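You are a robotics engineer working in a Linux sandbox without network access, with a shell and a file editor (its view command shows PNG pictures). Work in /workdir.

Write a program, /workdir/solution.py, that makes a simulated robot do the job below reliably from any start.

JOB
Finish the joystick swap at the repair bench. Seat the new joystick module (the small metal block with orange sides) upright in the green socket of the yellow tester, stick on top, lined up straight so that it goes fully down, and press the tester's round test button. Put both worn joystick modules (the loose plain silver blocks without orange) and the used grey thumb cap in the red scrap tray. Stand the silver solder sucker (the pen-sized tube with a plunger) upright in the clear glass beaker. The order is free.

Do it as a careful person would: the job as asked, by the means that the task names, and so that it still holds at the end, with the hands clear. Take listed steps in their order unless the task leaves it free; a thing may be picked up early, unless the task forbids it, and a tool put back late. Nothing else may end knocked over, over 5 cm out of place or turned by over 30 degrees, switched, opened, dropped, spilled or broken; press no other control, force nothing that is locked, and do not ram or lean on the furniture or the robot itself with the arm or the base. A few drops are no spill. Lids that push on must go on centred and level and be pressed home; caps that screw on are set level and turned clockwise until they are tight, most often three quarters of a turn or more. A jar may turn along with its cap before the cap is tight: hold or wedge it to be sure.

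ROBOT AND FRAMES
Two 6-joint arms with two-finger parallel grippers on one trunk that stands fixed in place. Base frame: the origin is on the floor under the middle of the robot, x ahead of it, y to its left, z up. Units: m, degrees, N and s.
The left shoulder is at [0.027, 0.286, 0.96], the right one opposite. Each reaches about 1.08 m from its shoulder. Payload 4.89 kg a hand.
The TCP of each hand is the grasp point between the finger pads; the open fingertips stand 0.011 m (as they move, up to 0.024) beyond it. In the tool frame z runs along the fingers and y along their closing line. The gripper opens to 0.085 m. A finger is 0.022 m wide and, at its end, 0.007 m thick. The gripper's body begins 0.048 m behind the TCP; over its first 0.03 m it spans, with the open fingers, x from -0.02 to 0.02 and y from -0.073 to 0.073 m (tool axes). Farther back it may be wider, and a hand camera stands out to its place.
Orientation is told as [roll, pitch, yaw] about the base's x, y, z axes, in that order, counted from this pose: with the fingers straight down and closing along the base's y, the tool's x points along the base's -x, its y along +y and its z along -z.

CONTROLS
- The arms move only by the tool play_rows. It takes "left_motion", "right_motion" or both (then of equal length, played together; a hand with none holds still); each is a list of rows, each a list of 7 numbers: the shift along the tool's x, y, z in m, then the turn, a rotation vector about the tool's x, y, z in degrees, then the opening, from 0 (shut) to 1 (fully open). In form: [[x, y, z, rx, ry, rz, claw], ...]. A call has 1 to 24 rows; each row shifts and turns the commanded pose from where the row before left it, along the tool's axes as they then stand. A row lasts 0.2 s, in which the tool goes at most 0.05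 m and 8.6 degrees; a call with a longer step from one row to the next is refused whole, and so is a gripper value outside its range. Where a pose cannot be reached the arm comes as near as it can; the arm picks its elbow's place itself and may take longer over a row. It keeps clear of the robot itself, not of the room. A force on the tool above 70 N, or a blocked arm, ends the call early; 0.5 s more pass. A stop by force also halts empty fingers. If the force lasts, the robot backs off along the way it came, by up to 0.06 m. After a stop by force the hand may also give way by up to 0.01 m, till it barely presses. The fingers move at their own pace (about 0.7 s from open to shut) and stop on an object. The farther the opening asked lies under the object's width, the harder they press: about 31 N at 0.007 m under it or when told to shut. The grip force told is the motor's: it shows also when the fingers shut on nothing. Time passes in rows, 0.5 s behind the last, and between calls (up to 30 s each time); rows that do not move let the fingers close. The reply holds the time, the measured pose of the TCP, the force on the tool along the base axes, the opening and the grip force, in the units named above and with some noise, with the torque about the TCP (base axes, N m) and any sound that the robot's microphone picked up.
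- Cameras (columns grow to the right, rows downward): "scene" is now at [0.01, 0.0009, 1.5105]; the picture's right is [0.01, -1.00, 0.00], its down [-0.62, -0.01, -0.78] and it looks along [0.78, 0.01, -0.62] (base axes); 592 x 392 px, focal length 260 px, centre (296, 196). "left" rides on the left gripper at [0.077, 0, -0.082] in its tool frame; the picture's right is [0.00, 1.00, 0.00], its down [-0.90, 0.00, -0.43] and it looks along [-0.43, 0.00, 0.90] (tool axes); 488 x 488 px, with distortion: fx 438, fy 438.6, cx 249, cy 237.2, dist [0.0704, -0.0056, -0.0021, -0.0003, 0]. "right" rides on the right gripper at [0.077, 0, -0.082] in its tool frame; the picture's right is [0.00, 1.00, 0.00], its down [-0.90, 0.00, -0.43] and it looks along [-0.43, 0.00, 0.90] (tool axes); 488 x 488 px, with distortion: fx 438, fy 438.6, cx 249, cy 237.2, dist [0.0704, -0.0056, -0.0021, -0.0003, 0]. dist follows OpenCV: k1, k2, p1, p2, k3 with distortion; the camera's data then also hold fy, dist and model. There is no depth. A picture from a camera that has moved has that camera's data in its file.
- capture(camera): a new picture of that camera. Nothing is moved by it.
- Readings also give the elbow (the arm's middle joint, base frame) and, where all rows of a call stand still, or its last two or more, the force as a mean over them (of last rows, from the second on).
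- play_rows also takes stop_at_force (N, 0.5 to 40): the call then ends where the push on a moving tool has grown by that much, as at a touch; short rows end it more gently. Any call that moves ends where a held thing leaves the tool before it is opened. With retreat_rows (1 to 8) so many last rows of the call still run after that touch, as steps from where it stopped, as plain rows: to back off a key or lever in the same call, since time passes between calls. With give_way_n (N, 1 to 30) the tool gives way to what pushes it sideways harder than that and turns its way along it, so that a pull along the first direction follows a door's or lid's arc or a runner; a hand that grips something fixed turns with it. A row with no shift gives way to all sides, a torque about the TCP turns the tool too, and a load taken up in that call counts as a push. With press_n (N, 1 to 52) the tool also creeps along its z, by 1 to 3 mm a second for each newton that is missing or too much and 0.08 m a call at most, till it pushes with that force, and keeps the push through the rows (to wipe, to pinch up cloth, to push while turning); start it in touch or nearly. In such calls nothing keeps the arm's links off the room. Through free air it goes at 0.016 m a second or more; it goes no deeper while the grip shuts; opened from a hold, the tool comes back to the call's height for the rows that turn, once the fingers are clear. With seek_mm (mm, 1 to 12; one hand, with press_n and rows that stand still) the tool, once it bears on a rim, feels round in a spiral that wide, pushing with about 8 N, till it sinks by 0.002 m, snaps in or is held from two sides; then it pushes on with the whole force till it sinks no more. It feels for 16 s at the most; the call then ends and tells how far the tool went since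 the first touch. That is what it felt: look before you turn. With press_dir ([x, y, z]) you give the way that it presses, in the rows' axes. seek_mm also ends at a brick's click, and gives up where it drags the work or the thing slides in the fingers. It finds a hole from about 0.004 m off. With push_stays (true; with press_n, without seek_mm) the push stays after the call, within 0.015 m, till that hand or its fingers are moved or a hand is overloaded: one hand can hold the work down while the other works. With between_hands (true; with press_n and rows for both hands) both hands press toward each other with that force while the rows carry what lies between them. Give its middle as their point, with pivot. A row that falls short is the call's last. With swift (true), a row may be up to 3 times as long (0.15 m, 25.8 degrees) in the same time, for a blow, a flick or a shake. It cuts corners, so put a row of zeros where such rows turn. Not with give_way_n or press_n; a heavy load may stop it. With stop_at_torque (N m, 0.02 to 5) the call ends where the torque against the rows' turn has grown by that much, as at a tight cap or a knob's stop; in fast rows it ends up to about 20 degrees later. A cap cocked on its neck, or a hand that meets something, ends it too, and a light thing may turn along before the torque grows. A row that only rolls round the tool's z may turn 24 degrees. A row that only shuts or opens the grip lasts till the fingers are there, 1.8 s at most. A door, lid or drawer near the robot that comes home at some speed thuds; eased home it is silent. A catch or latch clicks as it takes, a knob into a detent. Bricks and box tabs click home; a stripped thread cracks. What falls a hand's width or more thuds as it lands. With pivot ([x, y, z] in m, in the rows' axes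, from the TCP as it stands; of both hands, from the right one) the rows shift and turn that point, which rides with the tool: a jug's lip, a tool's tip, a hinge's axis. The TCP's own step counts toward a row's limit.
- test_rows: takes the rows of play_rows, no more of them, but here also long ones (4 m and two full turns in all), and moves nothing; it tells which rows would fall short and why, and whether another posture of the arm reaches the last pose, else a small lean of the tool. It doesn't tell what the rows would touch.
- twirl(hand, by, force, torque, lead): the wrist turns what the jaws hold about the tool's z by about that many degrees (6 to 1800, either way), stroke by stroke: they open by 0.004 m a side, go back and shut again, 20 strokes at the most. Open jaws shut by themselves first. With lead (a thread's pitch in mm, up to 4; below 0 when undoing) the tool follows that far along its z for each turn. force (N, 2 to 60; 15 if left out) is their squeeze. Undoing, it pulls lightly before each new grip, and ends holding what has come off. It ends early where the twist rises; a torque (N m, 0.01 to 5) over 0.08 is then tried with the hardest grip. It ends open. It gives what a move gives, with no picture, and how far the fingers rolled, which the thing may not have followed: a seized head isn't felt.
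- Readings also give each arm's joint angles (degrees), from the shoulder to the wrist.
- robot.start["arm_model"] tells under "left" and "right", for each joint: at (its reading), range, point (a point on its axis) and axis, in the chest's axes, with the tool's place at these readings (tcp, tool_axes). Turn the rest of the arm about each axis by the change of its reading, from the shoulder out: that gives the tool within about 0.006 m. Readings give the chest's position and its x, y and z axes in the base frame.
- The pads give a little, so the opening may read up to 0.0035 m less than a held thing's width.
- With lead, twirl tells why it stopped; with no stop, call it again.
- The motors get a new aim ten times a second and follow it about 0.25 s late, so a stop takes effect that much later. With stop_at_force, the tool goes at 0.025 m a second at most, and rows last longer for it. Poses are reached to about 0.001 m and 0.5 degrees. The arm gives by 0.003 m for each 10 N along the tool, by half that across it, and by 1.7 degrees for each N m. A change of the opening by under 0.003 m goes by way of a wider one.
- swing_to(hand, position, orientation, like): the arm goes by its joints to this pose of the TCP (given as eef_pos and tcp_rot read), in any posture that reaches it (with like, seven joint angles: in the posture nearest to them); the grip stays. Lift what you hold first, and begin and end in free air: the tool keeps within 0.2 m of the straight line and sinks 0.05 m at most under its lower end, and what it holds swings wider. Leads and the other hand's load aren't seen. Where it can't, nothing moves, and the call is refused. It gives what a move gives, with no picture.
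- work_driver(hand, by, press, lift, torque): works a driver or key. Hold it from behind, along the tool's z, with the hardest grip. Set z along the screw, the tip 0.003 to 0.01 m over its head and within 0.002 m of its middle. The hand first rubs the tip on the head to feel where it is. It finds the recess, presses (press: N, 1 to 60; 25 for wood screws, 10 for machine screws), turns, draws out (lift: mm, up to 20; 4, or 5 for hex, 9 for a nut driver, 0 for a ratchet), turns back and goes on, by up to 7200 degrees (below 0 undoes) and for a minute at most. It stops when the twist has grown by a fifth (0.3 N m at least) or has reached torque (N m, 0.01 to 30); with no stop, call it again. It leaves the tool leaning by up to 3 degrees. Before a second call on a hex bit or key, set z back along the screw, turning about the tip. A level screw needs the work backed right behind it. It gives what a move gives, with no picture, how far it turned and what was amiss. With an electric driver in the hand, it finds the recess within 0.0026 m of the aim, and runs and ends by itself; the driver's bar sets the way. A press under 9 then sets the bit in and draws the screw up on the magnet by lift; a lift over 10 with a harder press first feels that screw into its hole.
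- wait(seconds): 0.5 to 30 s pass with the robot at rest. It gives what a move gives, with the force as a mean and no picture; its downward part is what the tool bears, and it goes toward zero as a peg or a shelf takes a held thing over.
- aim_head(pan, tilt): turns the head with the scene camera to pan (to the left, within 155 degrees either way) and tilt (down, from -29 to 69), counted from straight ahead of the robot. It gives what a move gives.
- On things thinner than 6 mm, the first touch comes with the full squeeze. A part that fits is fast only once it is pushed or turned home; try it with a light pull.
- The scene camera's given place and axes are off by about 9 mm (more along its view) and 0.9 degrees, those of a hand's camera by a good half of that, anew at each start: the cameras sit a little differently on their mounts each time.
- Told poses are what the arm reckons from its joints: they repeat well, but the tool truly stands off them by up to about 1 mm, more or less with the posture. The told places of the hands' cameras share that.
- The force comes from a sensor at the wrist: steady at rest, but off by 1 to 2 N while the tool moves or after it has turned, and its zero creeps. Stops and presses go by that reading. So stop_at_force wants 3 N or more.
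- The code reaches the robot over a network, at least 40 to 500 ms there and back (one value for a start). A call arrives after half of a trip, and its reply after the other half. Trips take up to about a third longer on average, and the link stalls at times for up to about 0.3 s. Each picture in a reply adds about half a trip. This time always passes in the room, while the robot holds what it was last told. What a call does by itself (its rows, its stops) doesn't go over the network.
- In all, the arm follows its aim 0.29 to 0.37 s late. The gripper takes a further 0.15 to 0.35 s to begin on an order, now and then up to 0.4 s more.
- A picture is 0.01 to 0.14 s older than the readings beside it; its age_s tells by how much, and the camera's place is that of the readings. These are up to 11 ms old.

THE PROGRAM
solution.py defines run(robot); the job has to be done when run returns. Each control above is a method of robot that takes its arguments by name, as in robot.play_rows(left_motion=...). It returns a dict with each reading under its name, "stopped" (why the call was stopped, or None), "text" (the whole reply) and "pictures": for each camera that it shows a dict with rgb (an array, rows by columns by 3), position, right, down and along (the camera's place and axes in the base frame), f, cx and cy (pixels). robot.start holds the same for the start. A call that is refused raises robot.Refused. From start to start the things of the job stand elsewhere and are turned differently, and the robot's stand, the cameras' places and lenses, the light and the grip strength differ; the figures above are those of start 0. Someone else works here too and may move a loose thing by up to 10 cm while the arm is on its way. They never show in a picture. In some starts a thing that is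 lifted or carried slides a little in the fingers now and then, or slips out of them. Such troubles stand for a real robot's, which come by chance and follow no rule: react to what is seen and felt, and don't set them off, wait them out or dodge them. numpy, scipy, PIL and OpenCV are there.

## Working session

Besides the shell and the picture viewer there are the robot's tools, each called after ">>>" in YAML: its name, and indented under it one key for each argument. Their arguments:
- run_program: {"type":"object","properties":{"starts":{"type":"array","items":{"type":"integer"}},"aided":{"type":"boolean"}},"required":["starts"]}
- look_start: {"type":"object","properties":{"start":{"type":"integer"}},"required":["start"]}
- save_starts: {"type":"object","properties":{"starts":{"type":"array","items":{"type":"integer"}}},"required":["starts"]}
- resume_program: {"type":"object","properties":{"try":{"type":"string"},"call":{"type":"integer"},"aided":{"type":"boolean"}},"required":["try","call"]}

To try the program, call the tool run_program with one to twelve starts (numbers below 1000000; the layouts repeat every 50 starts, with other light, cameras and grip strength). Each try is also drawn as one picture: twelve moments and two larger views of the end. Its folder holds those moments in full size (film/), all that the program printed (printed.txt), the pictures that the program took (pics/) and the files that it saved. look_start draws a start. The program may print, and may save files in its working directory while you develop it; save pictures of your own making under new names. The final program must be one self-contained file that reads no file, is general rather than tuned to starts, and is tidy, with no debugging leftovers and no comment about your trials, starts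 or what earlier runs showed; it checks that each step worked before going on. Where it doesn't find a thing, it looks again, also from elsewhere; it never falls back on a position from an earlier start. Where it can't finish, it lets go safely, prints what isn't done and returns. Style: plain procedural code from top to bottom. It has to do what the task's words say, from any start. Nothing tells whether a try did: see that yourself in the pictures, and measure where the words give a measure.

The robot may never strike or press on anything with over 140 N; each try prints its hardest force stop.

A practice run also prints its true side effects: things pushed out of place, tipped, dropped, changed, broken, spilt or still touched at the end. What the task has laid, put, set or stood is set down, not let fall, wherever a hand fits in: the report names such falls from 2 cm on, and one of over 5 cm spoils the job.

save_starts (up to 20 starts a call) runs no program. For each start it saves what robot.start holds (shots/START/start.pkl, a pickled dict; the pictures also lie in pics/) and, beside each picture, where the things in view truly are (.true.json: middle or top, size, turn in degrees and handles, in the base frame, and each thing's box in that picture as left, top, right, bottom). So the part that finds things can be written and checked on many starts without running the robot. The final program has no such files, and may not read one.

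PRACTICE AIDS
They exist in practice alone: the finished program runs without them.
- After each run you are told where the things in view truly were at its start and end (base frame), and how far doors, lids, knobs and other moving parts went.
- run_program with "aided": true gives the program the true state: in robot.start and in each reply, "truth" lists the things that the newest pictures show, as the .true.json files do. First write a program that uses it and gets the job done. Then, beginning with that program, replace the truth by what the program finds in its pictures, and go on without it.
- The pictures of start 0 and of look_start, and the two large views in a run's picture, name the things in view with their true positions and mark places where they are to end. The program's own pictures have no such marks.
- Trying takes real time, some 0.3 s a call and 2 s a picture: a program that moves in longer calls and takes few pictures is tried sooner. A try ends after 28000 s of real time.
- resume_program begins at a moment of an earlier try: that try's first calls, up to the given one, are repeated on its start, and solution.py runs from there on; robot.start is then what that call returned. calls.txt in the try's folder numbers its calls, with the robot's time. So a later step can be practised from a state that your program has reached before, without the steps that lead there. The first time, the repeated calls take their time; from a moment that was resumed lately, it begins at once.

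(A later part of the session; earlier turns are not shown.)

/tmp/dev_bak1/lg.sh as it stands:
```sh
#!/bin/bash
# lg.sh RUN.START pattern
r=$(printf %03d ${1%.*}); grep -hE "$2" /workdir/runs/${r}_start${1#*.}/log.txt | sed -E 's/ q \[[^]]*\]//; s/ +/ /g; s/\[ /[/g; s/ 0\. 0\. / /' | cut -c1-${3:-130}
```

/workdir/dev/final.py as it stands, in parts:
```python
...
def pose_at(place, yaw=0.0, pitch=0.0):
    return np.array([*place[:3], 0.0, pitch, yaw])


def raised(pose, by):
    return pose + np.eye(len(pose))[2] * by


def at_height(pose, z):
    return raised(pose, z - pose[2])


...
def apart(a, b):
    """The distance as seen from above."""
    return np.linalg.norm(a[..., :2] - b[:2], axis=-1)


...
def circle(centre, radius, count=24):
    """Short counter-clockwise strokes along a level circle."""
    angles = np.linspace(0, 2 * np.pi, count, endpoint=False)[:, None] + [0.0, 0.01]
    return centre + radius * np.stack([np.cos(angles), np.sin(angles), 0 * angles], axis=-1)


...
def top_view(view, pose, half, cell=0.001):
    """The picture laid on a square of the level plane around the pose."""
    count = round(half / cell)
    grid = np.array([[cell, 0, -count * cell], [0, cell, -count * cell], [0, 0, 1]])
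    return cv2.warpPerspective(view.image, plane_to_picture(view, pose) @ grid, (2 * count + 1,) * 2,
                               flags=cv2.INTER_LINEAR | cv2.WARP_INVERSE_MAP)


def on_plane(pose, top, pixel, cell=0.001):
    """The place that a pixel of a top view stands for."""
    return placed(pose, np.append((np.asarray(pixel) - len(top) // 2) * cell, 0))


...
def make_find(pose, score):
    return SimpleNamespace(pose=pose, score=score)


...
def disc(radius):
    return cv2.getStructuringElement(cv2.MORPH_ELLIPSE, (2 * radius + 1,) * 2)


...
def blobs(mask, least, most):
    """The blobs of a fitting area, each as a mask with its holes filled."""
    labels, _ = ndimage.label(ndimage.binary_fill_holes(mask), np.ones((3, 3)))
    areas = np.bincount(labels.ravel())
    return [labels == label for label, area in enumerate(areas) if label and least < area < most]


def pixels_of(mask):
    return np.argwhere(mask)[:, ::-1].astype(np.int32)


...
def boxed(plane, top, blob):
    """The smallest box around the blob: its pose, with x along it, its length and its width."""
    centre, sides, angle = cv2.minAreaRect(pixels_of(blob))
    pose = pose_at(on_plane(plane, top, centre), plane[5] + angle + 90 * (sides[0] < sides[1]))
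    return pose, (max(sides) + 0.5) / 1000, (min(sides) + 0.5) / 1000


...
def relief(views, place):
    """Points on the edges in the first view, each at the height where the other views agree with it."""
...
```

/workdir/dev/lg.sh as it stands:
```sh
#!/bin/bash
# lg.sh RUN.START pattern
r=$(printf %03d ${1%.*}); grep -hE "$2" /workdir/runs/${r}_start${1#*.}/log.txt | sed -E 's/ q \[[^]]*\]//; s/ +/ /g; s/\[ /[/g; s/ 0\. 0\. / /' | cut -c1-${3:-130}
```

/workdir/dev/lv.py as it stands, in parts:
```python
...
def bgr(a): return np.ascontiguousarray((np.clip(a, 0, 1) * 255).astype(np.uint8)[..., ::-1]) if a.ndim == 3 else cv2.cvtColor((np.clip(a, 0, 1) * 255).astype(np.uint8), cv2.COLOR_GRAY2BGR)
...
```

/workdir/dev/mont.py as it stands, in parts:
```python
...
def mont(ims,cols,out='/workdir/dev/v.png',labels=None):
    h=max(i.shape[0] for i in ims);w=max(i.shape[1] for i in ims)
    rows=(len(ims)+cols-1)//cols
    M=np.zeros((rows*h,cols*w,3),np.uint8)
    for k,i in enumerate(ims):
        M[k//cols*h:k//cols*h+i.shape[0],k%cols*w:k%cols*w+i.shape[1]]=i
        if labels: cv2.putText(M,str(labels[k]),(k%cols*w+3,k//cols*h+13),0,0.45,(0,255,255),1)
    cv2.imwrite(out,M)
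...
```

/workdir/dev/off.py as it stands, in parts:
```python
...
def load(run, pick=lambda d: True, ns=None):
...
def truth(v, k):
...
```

```bash
cd /workdir/dev; ./lg.sh 20.47 '.' 150 | awk '/locate new module/{f=1} f' | grep -vE 'capture|finds_in|^[0-9]+ play_rows [0-9.]+ (left|right) [12] \[.*w 0.08' | head -64; echo; ./lg.sh 20.38 'TRUTH water|locate|attempt' 100
```

```text
> locate new module -> ([0.4204 -0.0201 0.862 84. ] .) 
61 play_rows 108.5 right 15 [0.3485, -0.5207, 1.1981] [0.5, -0.4, -0.1] F [0.5, 0.7, 0.4] w 0.0851 
> clearest -> [0.4192 -0.02 0.8845 -96. ] 0.01737
62 play_rows 112.3 left 15 [0.4187, -0.0203, 1.0117] [-0.1, 0.1, -95.7] F [1.6, -1.2, 1.3] w 0.0257 
63 play_rows 113.6 left 3 [0.4197, -0.0206, 0.9194] [-0.1, 0.1, -96.2] F [1.8, -1.4, 2.0] w 0.0257 
> fit_plate -> ([0.4204 -0.0204 0.866 81.8789] 0.9688) 
65 play_rows 114.6 left 1 [0.4195, -0.0204, 0.9098] [-0.1, 0.1, -98.0] F [1.8, -1.2, 1.9] w 0.0261 
66 play_rows 117.8 left 13 4.0 [0.4196, -0.0202, 0.8852] [-0.1, 0.1, -98.0] F [0.0, -0.1, 0.1] w 0.0261 
67 play_rows 119.5 left 2 [0.4195, -0.0202, 0.8853] [-0.1, 0.0, -98.0] F [-0.1, -0.2, 0.5] w 0.0155 
68 play_rows 120.7 left 3 [0.4193, -0.0202, 0.9491] [-0.1, 0.1, -98.0] F [0.5, -0.6, -0.7] w 0.0155 
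69 play_rows 126.2 left 24 [0.5706, 0.1587, 0.9488] [0.2, 0.0, 89.2] F [-3.4, 1.7, -3.8] w 0.0152 
70 play_rows 127.0 left 1 [0.5709, 0.1594, 0.9393] [0.1, 0.1, 89.0] F [-2.4, 1.6, -3.7] w 0.0152 
71 play_rows 129.3 left 8 4.0 [0.5705, 0.1593, 0.9238] [0.2, 0.0, 89.1] F [-0.3, -0.1, -0.7] w 0.0152 
TRUTH new joystick module [0.571 0.159 0.899] -91.0 4 inhand [-0.0003 -0.0006 -0.0248]
> fit_tester -> ([0.5685 0.1202 0.8791 269.0161] 0.6375 (. . .)) 
> fit_plate -> ([0.5691 0.1604 0.9033 268.9789] 0.7188) 
73 play_rows 130.3 left 1 [0.5693, 0.1577, 0.9239] [0.2, 0.0, 89.1] F [0.0, 0.3, -0.8] w 0.0139 
74 play_rows 131.3 left 15 4.0 [0.5695, 0.1574, 0.9248] [0.1, 0.0, 89.1] F [0.2, -0.3, 1.0] w 0.0023 stopped in row 3 (left hand): the force on the to
75 play_rows 132.2 left 1 [0.5695, 0.1574, 0.9248] [0.2, 0.0, 89.1] F [0.5, 0.2, 0.6] w 0.0023 
TRUTH new joystick module [0.571 0.158 0.896] -91.0 2 inhand [0.0006 -0.0016 -0.0288]
> fit_tester -> ([0.5686 0.1204 0.8789 269.0378] 0.675 (. . .)) 
> fit_plate -> ([0.5695 0.1524 0.9041 268.9789] 0.2656) 
Trouble: the held module and the socket cannot be made out
77 play_rows 133.8 left 4 [0.5691, 0.1577, 1.0121] [0.2, 0.0, 89.1] F [0.2, -0.4, -0.2] w 0.0023 
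78 play_rows 139.2 left 24 [0.4199, -0.0208, 1.012] [0.0, -0.3, -98.0] F [2.8, -2.3, 4.4] w 0.0023 
79 play_rows 140.7 left 4 [0.4194, -0.0208, 0.9247] [0.0, -0.2, -98.0] F [3.3, -2.6, 4.2] w 0.0023 
80 play_rows 145.2 left 22 3.0 [0.4196, -0.0209, 0.8917] [0.0, -0.2, -98.0] F [-0.3, -0.1, 0.4] w 0.0023 stopped in row 20 (left hand): the force on t
81 play_rows 146.8 left 2 [0.4196, -0.0209, 0.8917] [0.0, -0.2, -98.0] F [-0.3, -0.3, -0.1] w 0.0261 
82 play_rows 148.2 left 4 [0.4196, -0.0208, 0.9417] [0.0, -0.2, -98.0] F [0.2, 0.2, -1.1] w 0.0261 
83 play_rows 149.2 left 2 [0.4194, -0.0206, 1.0128] [0.0, -0.2, -98.0] F [0.6, 0.0, -0.8] w 0.0261 
84 play_rows 152.9 left 15 [0.351, 0.5192, 1.2004] [-0.4, 0.1, -0.2] F [-1.3, 1.2, -2.6] w 0.0261 
> attempt seat_module -> False 
85 play_rows 156.3 left 13 [0.5969, 0.0984, 1.0652] [0.0, 25.7, -38.3] F [-1.0, 0.3, -1.1] w 0.0848 
TRUTH new joystick module [0.418 -0.021 0.861] 82.0 0
> locate tester -> ([0.5693 0.121 0.8803 269.076 ] .) 
87 play_rows 158.5 left 7 [0.5529, 0.1642, 0.9775] [-0.1, -4.9, -17.3] F [-1.7, 1.1, -1.7] w 0.0848 
> fit_tester -> ([0.5693 0.1209 0.8786 268.8992] 0.9875 (. . .)) 
> fit_plate -> ([0.5695 0.1537 0.8926 266.804 ] 0.2656) 
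Trouble: the module does not sit right in the socket
90 play_rows 162.6 left 12 [0.3502, 0.5196, 1.2] [-0.2, -0.2, -0.1] F [-1.4, 1.0, -2.3] w 0.0848 
> attempt check_socket -> False 
91 play_rows 166.0 left 13 [0.5961, 0.0997, 1.0645] [0.1, 25.7, -37.8] F [-0.9, 0.8, -0.9] w 0.0848 
> locate tester -> ([0.5691 0.1206 0.8803 269.1575] .) 
93 play_rows 169.4 left 13 [0.3507, 0.5198, 1.1995] [-0.2, 0.0, -0.1] F [-1.3, 1.0, -2.1] w 0.0848 
94 play_rows 173.7 right 14 [0.4501, -0.0017, 1.0676] [0.0, 25.2, 33.5] F [-0.7, -0.1, -1.8] w 0.0851 
> locate new module -> ([0.4204 -0.0211 0.862 84. ] .) 
103 play_rows 187.3 right 15 [0.3487, -0.5199, 1.1979] [0.4, -0.7, -0.3] F [-0.2, 0.6, 0.1] w 0.0851 
> clearest -> [0.4192 -0.021 0.8845 -96. ] 0.01656
104 play_rows 191.1 left 15 [0.4185, -0.0208, 1.0127] [-0.1, 0.1, -96.0] F [-0.5, 0.0, -0.4] w 0.0261 
105 play_rows 192.3 left 3 [0.4189, -0.021, 0.9202] [-0.1, 0.0, -96.0] F [-0.3, -0.3, 0.0] w 0.0261 
> fit_plate -> ([0.4192 -0.0213 0.866 81.0937] 0.9688) 
107 play_rows 193.3 left 1 [0.4177, -0.0206, 0.9104] [-0.1, 0.0, -98.9] F [-0.1, 0.3, -0.6] w 0.0261 
108 play_rows 196.6 left 13 4.0 [0.4175, -0.0207, 0.8857] [-0.2, 0.0, -98.9] F [0.0, -0.1, 0.4] w 0.0261 
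109 play_rows 198.0 left 2 [0.4174, -0.0207, 0.886] [-0.2, 0.0, -98.9] F [-0.4, -0.1, 1.3] w 0.0152 
110 play_rows 199.3 left 3 [0.4175, -0.0204, 0.9501] [-0.2, 0.0, -98.9] F [0.4, -0.2, -0.4] w 0.0152 
111 play_rows 203.3 left 24 [0.5161, 0.0954, 0.9498] [0.1, 0.2, 22.6] F [-1.3, 1.4, -2.2] w 0.0 stopped in row 18 (left hand): the held thing left the
Trouble: the new module left the fingers
112 play_rows 204.3 left 2 [0.5159, 0.0955, 1.0129] [0.1, 0.2, 22.6] F [-1.3, 1.4, -2.8] w 0.0 
113 play_rows 207.6 left 13 [0.3544, 0.5212, 1.2004] [0.1, 0.2, -0.5] F [-1.3, 1.3, -1.7] w 0.0 
114 play_rows 208.4 left 1 [0.3511, 0.5202, 1.2004] [0.1, 0.2, -0.5] F [-0.9, 1.5, -1.6] w 0.0 
> attempt seat_module -> False 
115 play_rows 211.7 left 13 [0.5915, 0.097, 1.0641] [-0.1, 25.8, -38.4] F [-0.9, 1.0, -0.6] w 0.0851 
TRUTH new joystick module [0.46 -0.101 0.861] -171.0 0
> locate tester -> ([0.5694 0.1205 0.8803 269.0452] .) 

3 capture left ['look_from', 'survey', 'leads_to', 'locate', 'get_bearings']
TRUTH water beaker [0.422 -0.113 0.897] 124.0 0
5 capture left ['look_from', 'survey', 'leads_to', 'locate', 'get_bearings']
7 capture left ['look_from', 'survey', 'leads_to', 'locate', 'get_bearings']
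9 capture left ['look_from', 'survey', 'leads_to', 'locate', 'get_bearings']
12 capture right ['look_from', 'survey', 'leads_to', 'locate', 'get_bearings']
15 capture left ['look_from', 'survey', 'leads_to', 'locate', 'get_bearings']
18 capture right ['look_from', 'survey', 'leads_to', 'locate', 'get_bearings']
20 capture right ['look_from', 'survey', 'leads_to', 'locate', 'get_bearings']
23 capture left ['look_from', 'look_down', 'locate', 'get_bearings']
> locate tester -> ([0.5175 0.121 0.8783 270. ] .) 
46 capture right ['look_from', 'look_down', 'locate', 'get_bearings']
> locate beaker -> ([0.422 -0.112 0.9447 0. ] .) 
48 capture right ['look_from', 'look_down', 'locate', 'look_into_tray', 'get_bearings']
> locate tray -> ([0.5734 -0.1873 0.8847 114.444 ] .) 
> attempt get_bearings -> True 
51 capture left ['look_from', 'look_down', 'locate', 'measure_tester', 'seat_module']
> locate tester -> ([0.5204 0.1193 0.879 270. ] .) 
54 capture right ['look_from', 'look_down', 'locate', 'examine', 'pick_up_module', 'seat_module']
> locate new module -> ([0.6146 -0.0264 0.8607 93. ] .) 
> attempt seat_module -> True 
79 capture left ['look_from', 'look_down', 'locate', 'measure_tester', 'check_socket']
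> locate tester -> ([0.5207 0.1195 0.879 270. ] .) 
> attempt check_socket -> True 
84 capture left ['look_from', 'look_down', 'locate', 'measure_tester', 'press_button']
> locate tester -> ([0.521 0.1193 0.879 270. ] .) 
> attempt press_button -> True 
92 capture right ['look_from', 'look_down', 'locate', 'examine', 'scrap']
> locate thumb cap -> ([0.361 -0.028 0.8697 0. ] .) 
TRUTH water beaker [0.388 -0.168 0.897] 124.0 0 inhand [-0.1215 -0.1603 -0.0302]
> attempt scrap thumb cap -> True 
112 capture right ['look_from', 'look_down', 'locate', 'look_into_tray', 'check_tray']
> locate tray -> ([0.5728 -0.1873 0.8847 113.9625] .) 
> attempt check_tray -> True 
114 capture right ['look_from', 'look_down', 'locate', 'examine', 'scrap']
> locate worn module -> ([0.8628 -0.1508 0.8647 -25.8986] .) 
> attempt scrap worn module -> True 
135 capture right ['look_from', 'look_down', 'locate', 'look_into_tray', 'check_tray']
> locate tray -> ([0.5729 -0.1873 0.8847 114.444 ] .) 
> attempt check_tray -> True 
137 capture right ['look_from', 'look_down', 'locate', 'examine', 'scrap']
139 capture right ['look_from', 'look_down', 'locate', 'examine', 'scrap']
> locate worn module -> ([0.668 -0.083 0.8647 0.4302] .) 
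> attempt scrap worn module -> True 
159 capture right ['look_from', 'look_down', 'locate', 'look_into_tray', 'check_tray']
> locate tray -> ([0.5728 -0.1874 0.8847 114.2277] .) 
> attempt check_tray -> True 
161 capture right ['look_from', 'look_down', 'locate', 'stand_sucker']
163 capture right ['look_from', 'look_down', 'locate', 'stand_sucker']
> locate beaker -> ([0.388 -0.167 0.9447 0. ] .) 
165 capture right ['look_from', 'look_down', 'locate', 'pick_up_sucker', 'stand_sucker']
> locate solder sucker -> ([0.8072 -0.1835 0.8637 9. ] .) 
> attempt stand_sucker -> True 
> attempt recover -> True 
```

```bash
cd /workdir/dev; cat slides.py; python3 slides.py 2>&1 | tail -50; head -5 tab.txt
```

```text
from off import *
import re
for d in sorted(sum([glob.glob('/workdir/runs/%03d_start*'%int(a)) for a in sys.argv[1:]],[])):
    o=[];seen=set(); known={}; hold=None; last={}
    for l in open(d+'/log.txt'):
        m=re.match(r'\d+ play_rows \S+ (\w+) \d+ \S* (\[.*?\]) (\[.*?\]).* w (\S+)',l)
        if m:
            w=float(m[4])
            if w<0.0245 and last.get(m[1],1)>=0.0245: hold=np.array(eval(m[2])+eval(m[3])); at=dict(known); seen=set()
            last[m[1]]=w
        m=re.match(r'(\d+) capture',l)
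        if not m: continue
        p=pickle.load(open(d+'/v%03d.pkl'%int(m[1]),'rb'))
        for t in p['truth']:
            if t['name'] in (NAMES['cap'],NAMES['module'],NAMES['worn']):
                k=t['name'][0]+str(t['size'][0])[-2:]; c=known[k]=np.array(t['centre'])
                if 0.003<p['width']<0.0245 and np.linalg.norm(c-p['tool'][:3])<0.04 and k not in seen and k in at:
                    seen.add(k); o.append('%s %3d%3.0f'%(k[0],t['tilt'],(relative(p['tool'],c)-relative(hold,at[k]))[2]*1000))
            if t['name']=='solder sucker' and p['stack'][0]=='stand_sucker': o.append('s%d'%t['tilt'])
    print(d[-11:].ljust(12),'|'.join(o))
== new joystick module
0 [0.496, 0.07, 0.861] 137.0 0 [0.85, 0.872] [0.021, 0.016, 0.022]
1 [0.607, 0.051, 0.861] -96.0 0 [0.85, 0.872] [0.021, 0.016, 0.022]
2 [0.372, 0.021, 0.861] -43.0 0 [0.85, 0.872] [0.021, 0.016, 0.022]
3 [0.31, -0.011, 0.861] -37.0 0 [0.85, 0.872] [0.021, 0.016, 0.022]
```

```bash
cd /workdir/dev; python3 slides.py 13 14 16 20 2>&1 | tail -50; ./lg.sh 20.47 '.' 150 | awk '/^115 /{f=1} f' | grep -E 'TRUTH|w 0.0[01]|fit_plate|attempt' | head -24
```

```text
013_start12  n   1  0|s1|s80|s79
013_start35  n   0  1|n   0 -1|n   1  0|s0|s80|s80
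/013_start5  n   1  0|s1|s82|s82
/013_start7  n   0 -0|s0|s84|s84
014_start13  n   1  0|u   0  1|w 178 -0|w  90 -0|s80|s62
014_start14  n   1 -1|u   1  0|w 178 -0|w  90  0|s83|s62
014_start15  
014_start16  n   2 -1|u   0  0|w 177 -0|w  90 -1|s80|s80|s80|s80|s80
014_start17  n   1 -0|u   1  1|w 179 -0|w  90 -1|s80|s61
014_start18  n   1  0|u   0  0|w 178  1|w  90  0|s80|s62
014_start20  n   1  1|u   1  0|w 179 -1|w  90 -0|s80|s63
014_start21  n   0 -0|u   0  1|w 178 -0|w  90  0|s80|s62
016_start15  n   1 -1|u   1  0|w 177  0|w  90 -0|s80|s62
016_start16  n   0  0|u   0 -1|w 179  2|w  91 -0|s88|s86|s61
016_start22  n   2 -0|u   1  0|w 179  2|w  92 -2|s84|s62
016_start23  
016_start24  n   1  0|u   0  0|w 178 -0|w  90 -0|s80|s62
016_start25  n   1 -1|u   0  0|w 177  0|w  90  0|s80|s62
016_start26  n   1  0|n   1  0|n   1  0|n   1 -0|n   1 -0|u   0  0|w 178  0|w  90 -0|s80|s62
016_start27  n   0  0|u   0  0|w 180 -3|w  90 -0|s84|s62
016_start28  n   1 -0|u   0 -0|w 178 -0|w  90 -0|s84|s62
016_start29  n   1  0|u   0  0|w 178 -0|w  90 -0|s80|s63
016_start30  n   1 -0|u   0  1|w 178  0|w  90  1|s80|s62
016_start31  n   2 -1|u   0  1|w 179  2|w  90 -1|s80|s62
020_start37  n   0 -0|u   0  1|w 179 -0|w  92 -0|s80|s62
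020_start38  n   1  0|u   1  0|w 179  0|w  89 -0|s86|s86|s62
020_start39  n   1 -1|u   0  1|w 179 -0|w  89  0|s80|s61
020_start40  n   0  0|u   0  0|w 179  0|w  90 -0|s80|s60
020_start41  n   0 -1|u   1  1|w 179  0|w  90  0|s80|s80|s62
020_start42  n   1  0|u   0  0|w 178 -0|w  90 -1|s80|s62
020_start43  n   2 -0|u   0  1|w 179  3|w  91 -2|s80|s62
020_start44  n   0  0|u   0  1|w 178 -0|w  90  0|s80|s61
020_start45  n   1 -0|u   0  1|w 179  1|w  91  0|s80|s62
020_start46  n   1 -0|u   0  0|w 179  0|w  90  0|s80|s61
020_start47  n   4 -0|n   1 -1|u   0  0|w 177  1|w  90 -0|s80|s61
020_start48  n   0 -0|u   0  0|w 178  1|w  92 -4|s80|s62
TRUTH new joystick module [0.46 -0.101 0.861] -171.0 0
> fit_plate -> ([0.5694 0.1536 0.8927 269.1228] 0.2812) 
> attempt check_socket -> False 
> fit_plate -> ([0.4597 -0.0991 0.866 187.9677] 0.875) 
146 play_rows 262.5 left 2 [0.459, -0.0999, 0.8842] [0.3, 0.4, 7.6] F [-0.4, 0.4, 0.8] w 0.0155 
147 play_rows 264.1 left 5 [0.4599, -0.1, 0.9973] [0.3, 0.4, 7.6] F [0.4, -0.2, -0.5] w 0.0155 
148 play_rows 267.2 left 12 [0.5712, 0.1582, 0.9967] [0.5, -0.2, 88.4] F [-1.6, 0.8, -1.5] w 0.0155 
149 play_rows 268.4 left 3 [0.5704, 0.158, 0.9371] [0.5, -0.2, 88.3] F [-0.9, 0.8, -1.5] w 0.0155 
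150 play_rows 270.7 left 8 4.0 [0.5695, 0.1581, 0.9218] [0.5, -0.2, 88.3] F [-0.1, 0.0, -0.2] w 0.0155 
TRUTH new joystick module [0.57 0.159 0.898] -92.0 1 inhand [0.0008 -0.0007 -0.0238]
> fit_plate -> ([0.5678 0.1607 0.9022 268.6677] 0.7812) 
152 play_rows 271.7 left 1 [0.5703, 0.1571, 0.9219] [0.5, -0.2, 88.3] F [-0.2, 0.8, 0.0] w 0.0155 
153 play_rows 274.7 left 15 4.0 [0.5703, 0.157, 0.9121] [0.6, -0.2, 88.3] F [-0.5, -0.3, 0.4] w 0.0155 stopped in row 12 (left hand): the force on the
> attempt seat_module -> True 
TRUTH new joystick module [0.57 0.158 0.889] -91.0 0
> fit_plate -> ([0.5681 0.1596 0.8926 268.0379] 0.9531) 
> attempt check_socket -> True 
> attempt press_button -> True 
182 play_rows 325.6 right 2 [0.6214, -0.0792, 0.8839] [0.2, -0.2, 14.8] F [-0.2, -0.2, 0.9] w 0.0168 
183 play_rows 327.3 right 5 [0.6205, -0.0794, 0.9985] [0.3, -0.1, 14.8] F [-0.1, -0.3, 0.0] w 0.0168 
184 play_rows 329.9 right 10 [0.5185, -0.2405, 0.9974] [-0.2, -0.2, 91.3] F [-1.8, -2.0, -0.6] w 0.0168 
185 play_rows 331.2 right 3 [0.5193, -0.2401, 0.9276] [-0.2, -0.2, 91.2] F [-1.6, -2.2, -0.3] w 0.0168 
TRUTH used thumb cap [0.518 -0.242 0.903] 116.0 0 inhand [-0.002 0.0014 -0.0246]
187 play_rows 336.7 right 24 3.0 [0.519, -0.2401, 0.8855] [-0.1, -0.2, 91.2] F [-0.7, 0.1, 0.4] w 0.0168 stopped in row 24 (right hand): the force on 
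```

```bash
cd /workdir/dev; grep -c . tab.txt; grep == tab.txt; ls ../shots | wc -l; cat > q3.py <<'E'
import json,glob,numpy as np
L={}
for d in glob.glob('/workdir/shots/*'):
    s=int(d.split('/')[-1]); T={}
    for f in glob.glob(d+'/pics/*.true.json'):
        j=json.load(open(f)); j=j if isinstance(j,list) else j.get('things',j)
        for t in j:
            if 'centre' in t: T[t['name']+('2' if 'worn' in t['name'] and t['centre'][0]>0.76 else '')]=np.array(t['centre'][:2])
    L[s]=T
rows=[]
for s,T in sorted(L.items()):
    try:
        te=T['stick drift tester']; b=T['water beaker']; tr=T['scrap tray']
        P=[(T['new joystick module'],te+[0,0.038]),(T['used thumb cap'],tr),(te+[0.148,-0.202],tr),(te+[0.342,-0.269],tr)]
    except KeyError as e: continue
    rows.append([np.linalg.norm(np.linspace(a,c,50)-b,axis=1) for a,c in P])
R=np.array(rows); print(R.shape)
for r in (0.035,0.08,0.11,0.14,0.17):
    print(r,'any',(R.min(2)<r).mean(0).round(2),'share',(R<r).mean((0,2)).round(2))
E
python3 q3.py
```

```text
460
== new joystick module
== tester socket
== drift tester test button
== worn joystick module
== used thumb cap
== solder sucker
== water beaker
== scrap tray
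== stick drift tester
50
(48, 4, 50)
0.035 any [0.   0.06 0.   0.  ] share [0.   0.01 0.   0.  ]
0.08 any [0.   0.19 0.   0.  ] share [0.   0.06 0.   0.  ]
0.11 any [0.06 0.33 0.04 0.  ] share [0.02 0.15 0.02 0.  ]
0.14 any [0.17 0.6  0.23 0.17] share [0.07 0.35 0.08 0.01]
0.17 any [0.44 0.75 0.42 0.38] share [0.2  0.54 0.18 0.05]
```

```bash
cd /workdir/dev; cat > q4.py <<'E'
from off import *
def spot_changes(before, after, place, half, dbg=None):
    plane = raised(place, 0.01)
    tops = [top_view(view, plane, half) for view in (before, after)]
    change = np.subtract(*(np.log(cv2.GaussianBlur(top[..., :3], None, 1.5) + 0.05) for top in tops))
    seen = tops[0][..., 3] * tops[1][..., 3] > 0.99
    change = np.linalg.norm(change - np.median(change[seen], axis=0), axis=2) * seen
    if dbg is not None: dbg += [bgr(tops[1][::-1,:,:3]), bgr(change[::-1]*3)]
    mask = ndimage.binary_opening(ndimage.binary_closing(change > 0.1, disc(2)), disc(5))
    return [(boxed(plane, mask, blob), blob.sum()) for blob in blobs(mask, 120, 1200)]
run=sys.argv[1]
vs=list(load(run,lambda d:'survey' in d['stack']))
print(len(vs)/8)
P=[(0.42, 0.22), (0.64, 0.22), (0.82, 0.12), (0.42, 0.0), (0.42, -0.18),(0.64, 0.0), (0.64, -0.18), (0.82, -0.15)]
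k=(len(vs)//8-1)//3*3*8
D=[]
for i,p in enumerate(P):
    for (pose,l,w),a in spot_changes(vs[i],vs[k+i],pose_at([*p,0.85]),0.17,D): print(i,pose[:2],round(l*1000),round(w*1000),a)
mont(D,4)
os.system(f"./lg.sh {run} TRUTH")
E
python3 q4.py 19.23
```

```text
TRUTH new joystick module [0.521 0.287 0.861] -90.0 0
TRUTH worn joystick module0.021 [0.812 -0.099 0.866] -114.0 180
TRUTH worn joystick module0.019 [0.618 -0.032 0.857] -90.0 90
TRUTH used thumb cap [0.394 0.26 0.859] 115.0 0
TRUTH solder sucker [0.758 -0.133 0.865] -82.0 0
TRUTH water beaker [0.341 0.117 0.897] -67.0 0
TRUTH stick drift tester [0.47 0.17 0.867] -90.0 0
TRUTH scrap tray [0.436 -0.012 0.867] 87.0 0
TRUTH new joystick module [0.514 0.291 0.861] -94.0 0
TRUTH new joystick module [0.491 0.292 0.858] -105.0 90
TRUTH new joystick module [0.535 0.313 0.861] -44.0 0
TRUTH new joystick module [0.495 0.251 0.858] 39.0 90
TRUTH used thumb cap [0.31 0.232 0.86 ] 147.0 101
TRUTH worn joystick module0.021 [0.81 -0.104 0.865] -112.0 151
TRUTH worn joystick module0.019 [0.435 -0.037 0.901] -4.0 90 inhand [0.0002 0.0003 -0.0205]
TRUTH worn joystick module0.019 [0.435 -0.037 0.859] -4.0 90
16.0
0 [0.492 0.108] 46 22 644
0 [0.5065 0.164 ] 26 24 466
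0 [0.4295 0.168 ] 30 12 325
0 [0.3123 0.232 ] 46 33 1146
0 [0.3954 0.2593] 40 33 990
0 [0.5196 0.2868] 37 31 899
1 [0.5027 0.2499] 37 29 848
1 [0.5258 0.2858] 34 27 777
2 [ 0.7505 -0.0065] 37 25 634
2 [ 0.788 -0.005] 14 14 176
2 [0.7845 0.0165] 16 12 150
2 [0.8013 0.0478] 37 27 734
2 [0.8971 0.0448] 17 12 166
2 [0.74   0.0665] 22 18 333
2 [0.7669 0.0846] 34 15 391
2 [0.9587 0.1035] 63 29 1190
2 [0.8786 0.1155] 40 20 549
2 [0.9662 0.1313] 30 13 327
2 [0.9291 0.1525] 56 21 809
2 [0.9735 0.1643] 40 32 812
2 [0.9515 0.1865] 14 12 131
2 [0.88   0.2355] 16 10 144
3 [ 0.4328 -0.0397] 47 33 1181
3 [0.5133 0.1293] 15 15 178
4 [ 0.437  -0.0405] 34 32 833
5 [ 0.7152 -0.1303] 34 15 404
5 [ 0.792  -0.1125] 34 32 695
5 [ 0.7374 -0.0471] 34 24 592
5 [ 0.615 -0.027] 36 26 775
5 [ 0.7162 -0.0139] 23 13 246
5 [0.7425 0.0025] 15 13 159
5 [0.773 0.023] 30 23 500
5 [0.8011 0.0497] 18 18 259
5 [0.7995 0.0675] 17 13 188
5 [0.771 0.092] 22 15 260
5 [0.4912 0.1113] 32 16 362
5 [0.7544 0.1139] 31 13 319
5 [0.4795 0.122 ] 16 12 159
6 [ 0.7975 -0.111 ] 22 22 394
6 [ 0.6191 -0.0328] 35 27 730
6 [ 0.487  -0.0385] 16 14 183
6 [ 0.4915 -0.0175] 13 12 128
7 [ 0.8795 -0.218 ] 20 12 202
7 [ 0.7379 -0.2144] 67 13 685
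7 [ 0.963  -0.1915] 14 13 139
7 [ 0.7797 -0.1687] 18 17 244
7 [ 0.8635 -0.166 ] 18 16 218
7 [ 0.822 -0.164] 15 13 157
7 [ 0.813 -0.143] 20 12 215
7 [ 0.729 -0.122] 16 12 171
```

View /workdir/dev/v.png

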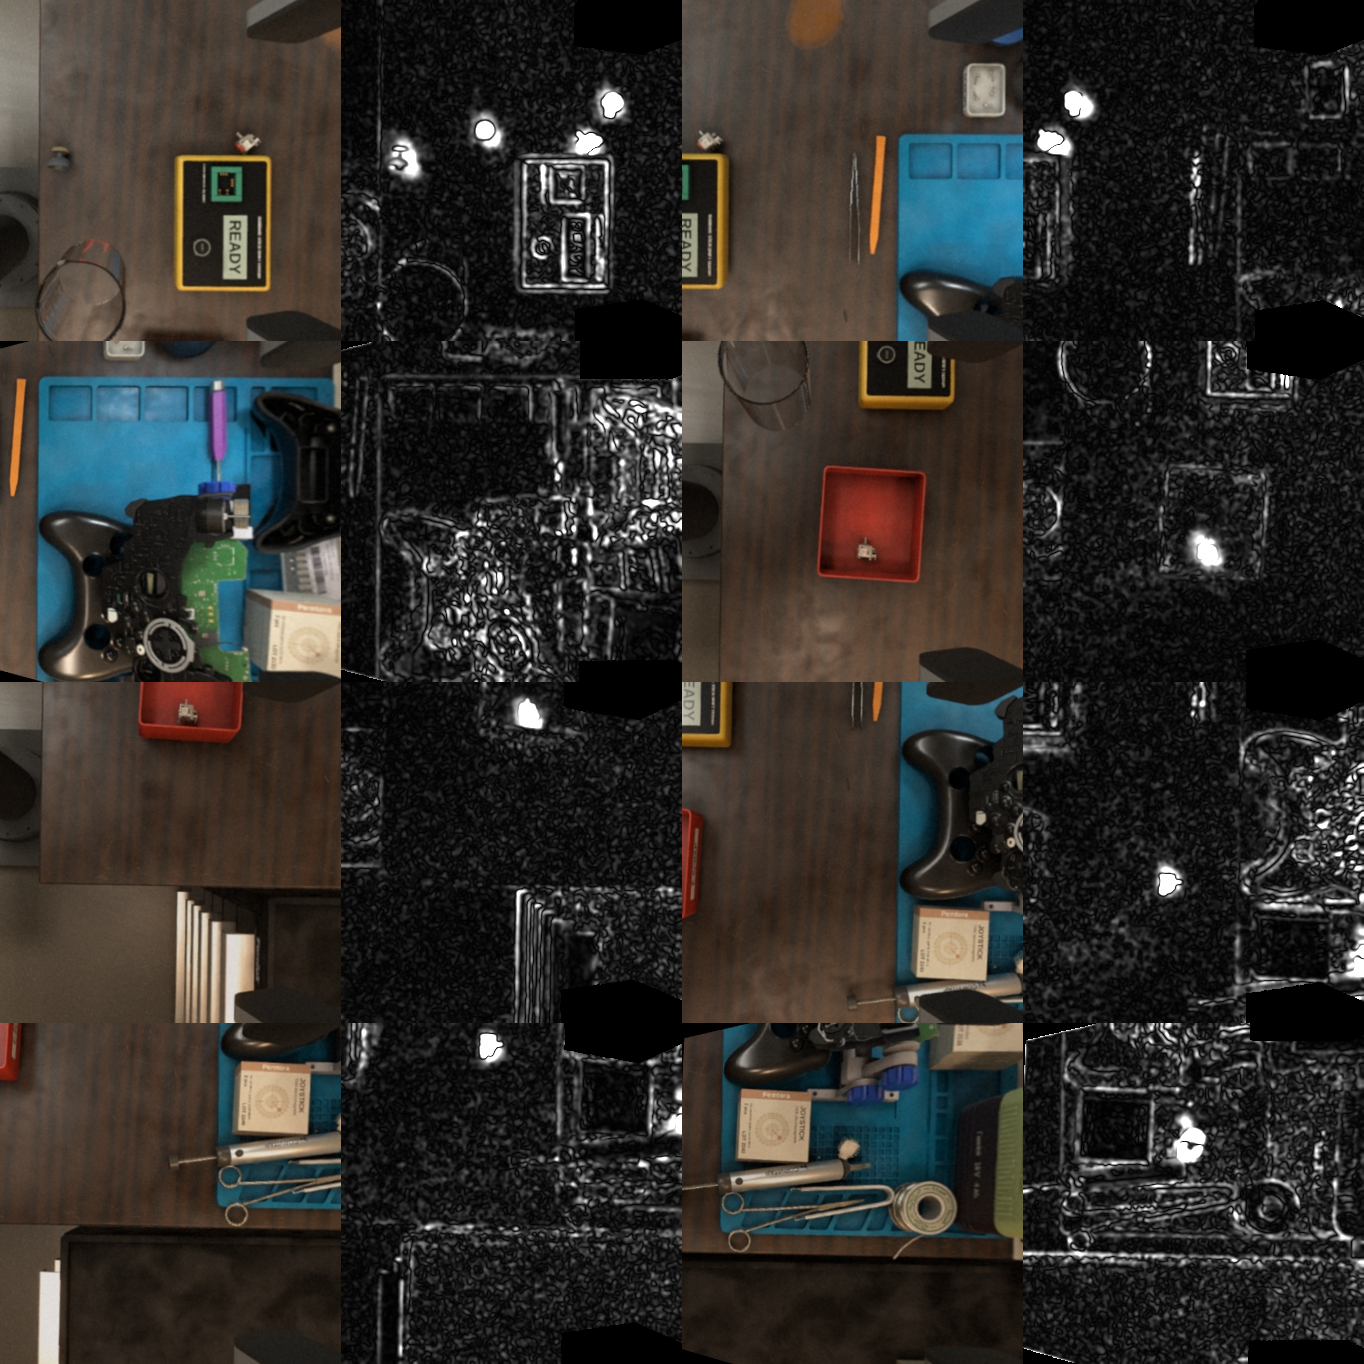

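```bash
cd /workdir/dev; cat > q4.py <<'E'
from off import *
def spot_changes(before, after, place, half):
    """Small patches whose colour was not there, nor close by, in an earlier view from the same place."""
    plane = raised(place, 0.01)
    old, new = (np.log(cv2.GaussianBlur(top_view(view, plane, half), None, 1.0) + 0.05) for view in (before, after))
    seen = cv2.erode(np.minimum(old, new)[..., 3], disc(3)) > 0
    new -= np.median((new - old)[seen], axis=0)
    change = np.maximum(new - cv2.dilate(old, disc(2)), cv2.erode(old, disc(2)) - new).max(axis=2) * seen
    for blob in blobs(ndimage.binary_opening(ndimage.binary_closing(change > 0.06, disc(3)), disc(3)), 80, 1500):
        pose = pose_at(on_plane(plane, new, np.average(pixels_of(blob), axis=0, weights=change[blob].clip(0))))
        yield make_find(pose, new[blob].std(axis=0).sum() / old[blob].std(axis=0).sum()), blob.sum(), change[blob].mean()
P=[(0.42, 0.22), (0.64, 0.22), (0.82, 0.12), (0.42, 0.0), (0.42, -0.18),(0.64, 0.0), (0.64, -0.18), (0.82, -0.15)]
for run in sys.argv[1:]:
    vs=list(load(run,lambda d:'survey' in d['stack']))
    print(run,len(vs)/8)
    k=(len(vs)//8-1)//3*3*8
    if not k: continue
    for i,p in enumerate(P):
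        T=[(n,t) for n in ('cap','worn','module') for t in truth(vs[k+i],n)]
        for f,a,m in spot_changes(vs[i],vs[k+i],pose_at([*p,0.85]),0.17):
            near=[(n,((f.pose-t)[:2]*1000).round()) for n,t in T if apart(f.pose,t)<0.02]
            print(' ',i,f.pose[:2].round(3),round(float(f.score),2),a,round(float(m),2),*near)
E
python3 q4.py 19.23 19.32 19.33 18.18
```

```text
19.23 16.0
  0 [0.314 0.232] 3.5 1075 0.19 ('cap', array([ 4., -0.]))
  0 [0.496 0.247] 5.97 737 0.43 ('module', array([ 2., -2.]))
  0 [0.396 0.258] 0.14 671 0.14
  0 [0.52  0.287] 0.17 722 0.2
  1 [0.499 0.247] 4.19 793 0.41 ('module', array([ 5., -2.]))
  1 [0.525 0.286] 0.08 561 0.21
  2 [ 0.748 -0.008] 1.03 122 0.05
  2 [0.934 0.152] 0.94 127 0.06
  2 [0.934 0.173] 1.04 87 0.07
  2 [0.966 0.215] 1.02 100 0.05
  3 [ 0.433 -0.04 ] 2.44 1102 0.29 ('worn', array([-2., -3.]))
  4 [ 0.436 -0.042] 5.42 821 0.38 ('worn', array([ 1., -5.]))
  5 [ 0.804 -0.113] 1.94 271 0.3 ('worn', array([-6., -9.]))
  5 [ 0.614 -0.029] 0.12 575 0.21
  6 [ 0.804 -0.11 ] 2.7 180 0.23 ('worn', array([-6., -6.]))
  6 [ 0.618 -0.032] 0.12 488 0.26
  7 [ 0.816 -0.102] 1.0 998 0.41 ('worn', array([6., 2.]))
19.32 10.0
  2 [0.981 0.097] 1.3 103 0.11
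  3 [ 0.574 -0.109] 0.96 531 0.1
  3 [0.362 0.008] 0.11 616 0.19
  7 [ 0.842 -0.148] 1.33 118 0.03
19.33 1.0
18.18 1.0
```

```bash
cd /workdir/dev; cat > q5.py <<'E'
from off import *
ims=[]
for run in ['19.23','19.32','19.36','19.26']:
    vs=list(load(run,lambda d:d['label']=='thumb cap' and ('look_around' in d['stack'] or 'look_down' in d['stack'])))[-4:]
    t=truth(vs[0],'cap')[0]
    points=relief(vs,pose_at(at_height(t,0.851)))
    thing=t+[0.005,-0.003,0,0,0,0]
    near=points[(apart(points,thing)<0.022)&(points[:,2]>0.851+0.008)]
    c=np.percentile(near,[3,97],axis=0).mean(axis=0)
    h=points[apart(points,c)<0.011,2]-0.851
    print(run,len(near),(c-t[:3])*1000,len(h),np.percentile(h,[50,70]))
    im=bgr(top_view(vs[0],pose_at(t),0.03,0.0002)[...,:3])
    for p in points[apart(points,t)<0.03]:
        cv2.circle(im,tuple(((p-t[:3])[:2]/0.0002+150).astype(int).tolist()),1,cv2.applyColorMap(np.uint8([[np.clip((p[2]-0.851)/0.025,0,1)*255]]),2)[0,0].tolist(),-1)
    ims.append(im)
mont(ims,4)
E
python3 q5.py
```

```text
19.23 366 [-2.5032  0.8901  6.75  ] 334 [0.0135 0.018 ]
19.32 117 [-6.6159  2.9938  1.5   ] 124 [0.012 0.012]
19.36 975 [ 0.5711 -0.1333  7.75  ] 507 [0.015  0.0165]
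19.26 580 [ 0.1286 -1.7276  8.5   ] 545 [0.0165 0.018 ]
```

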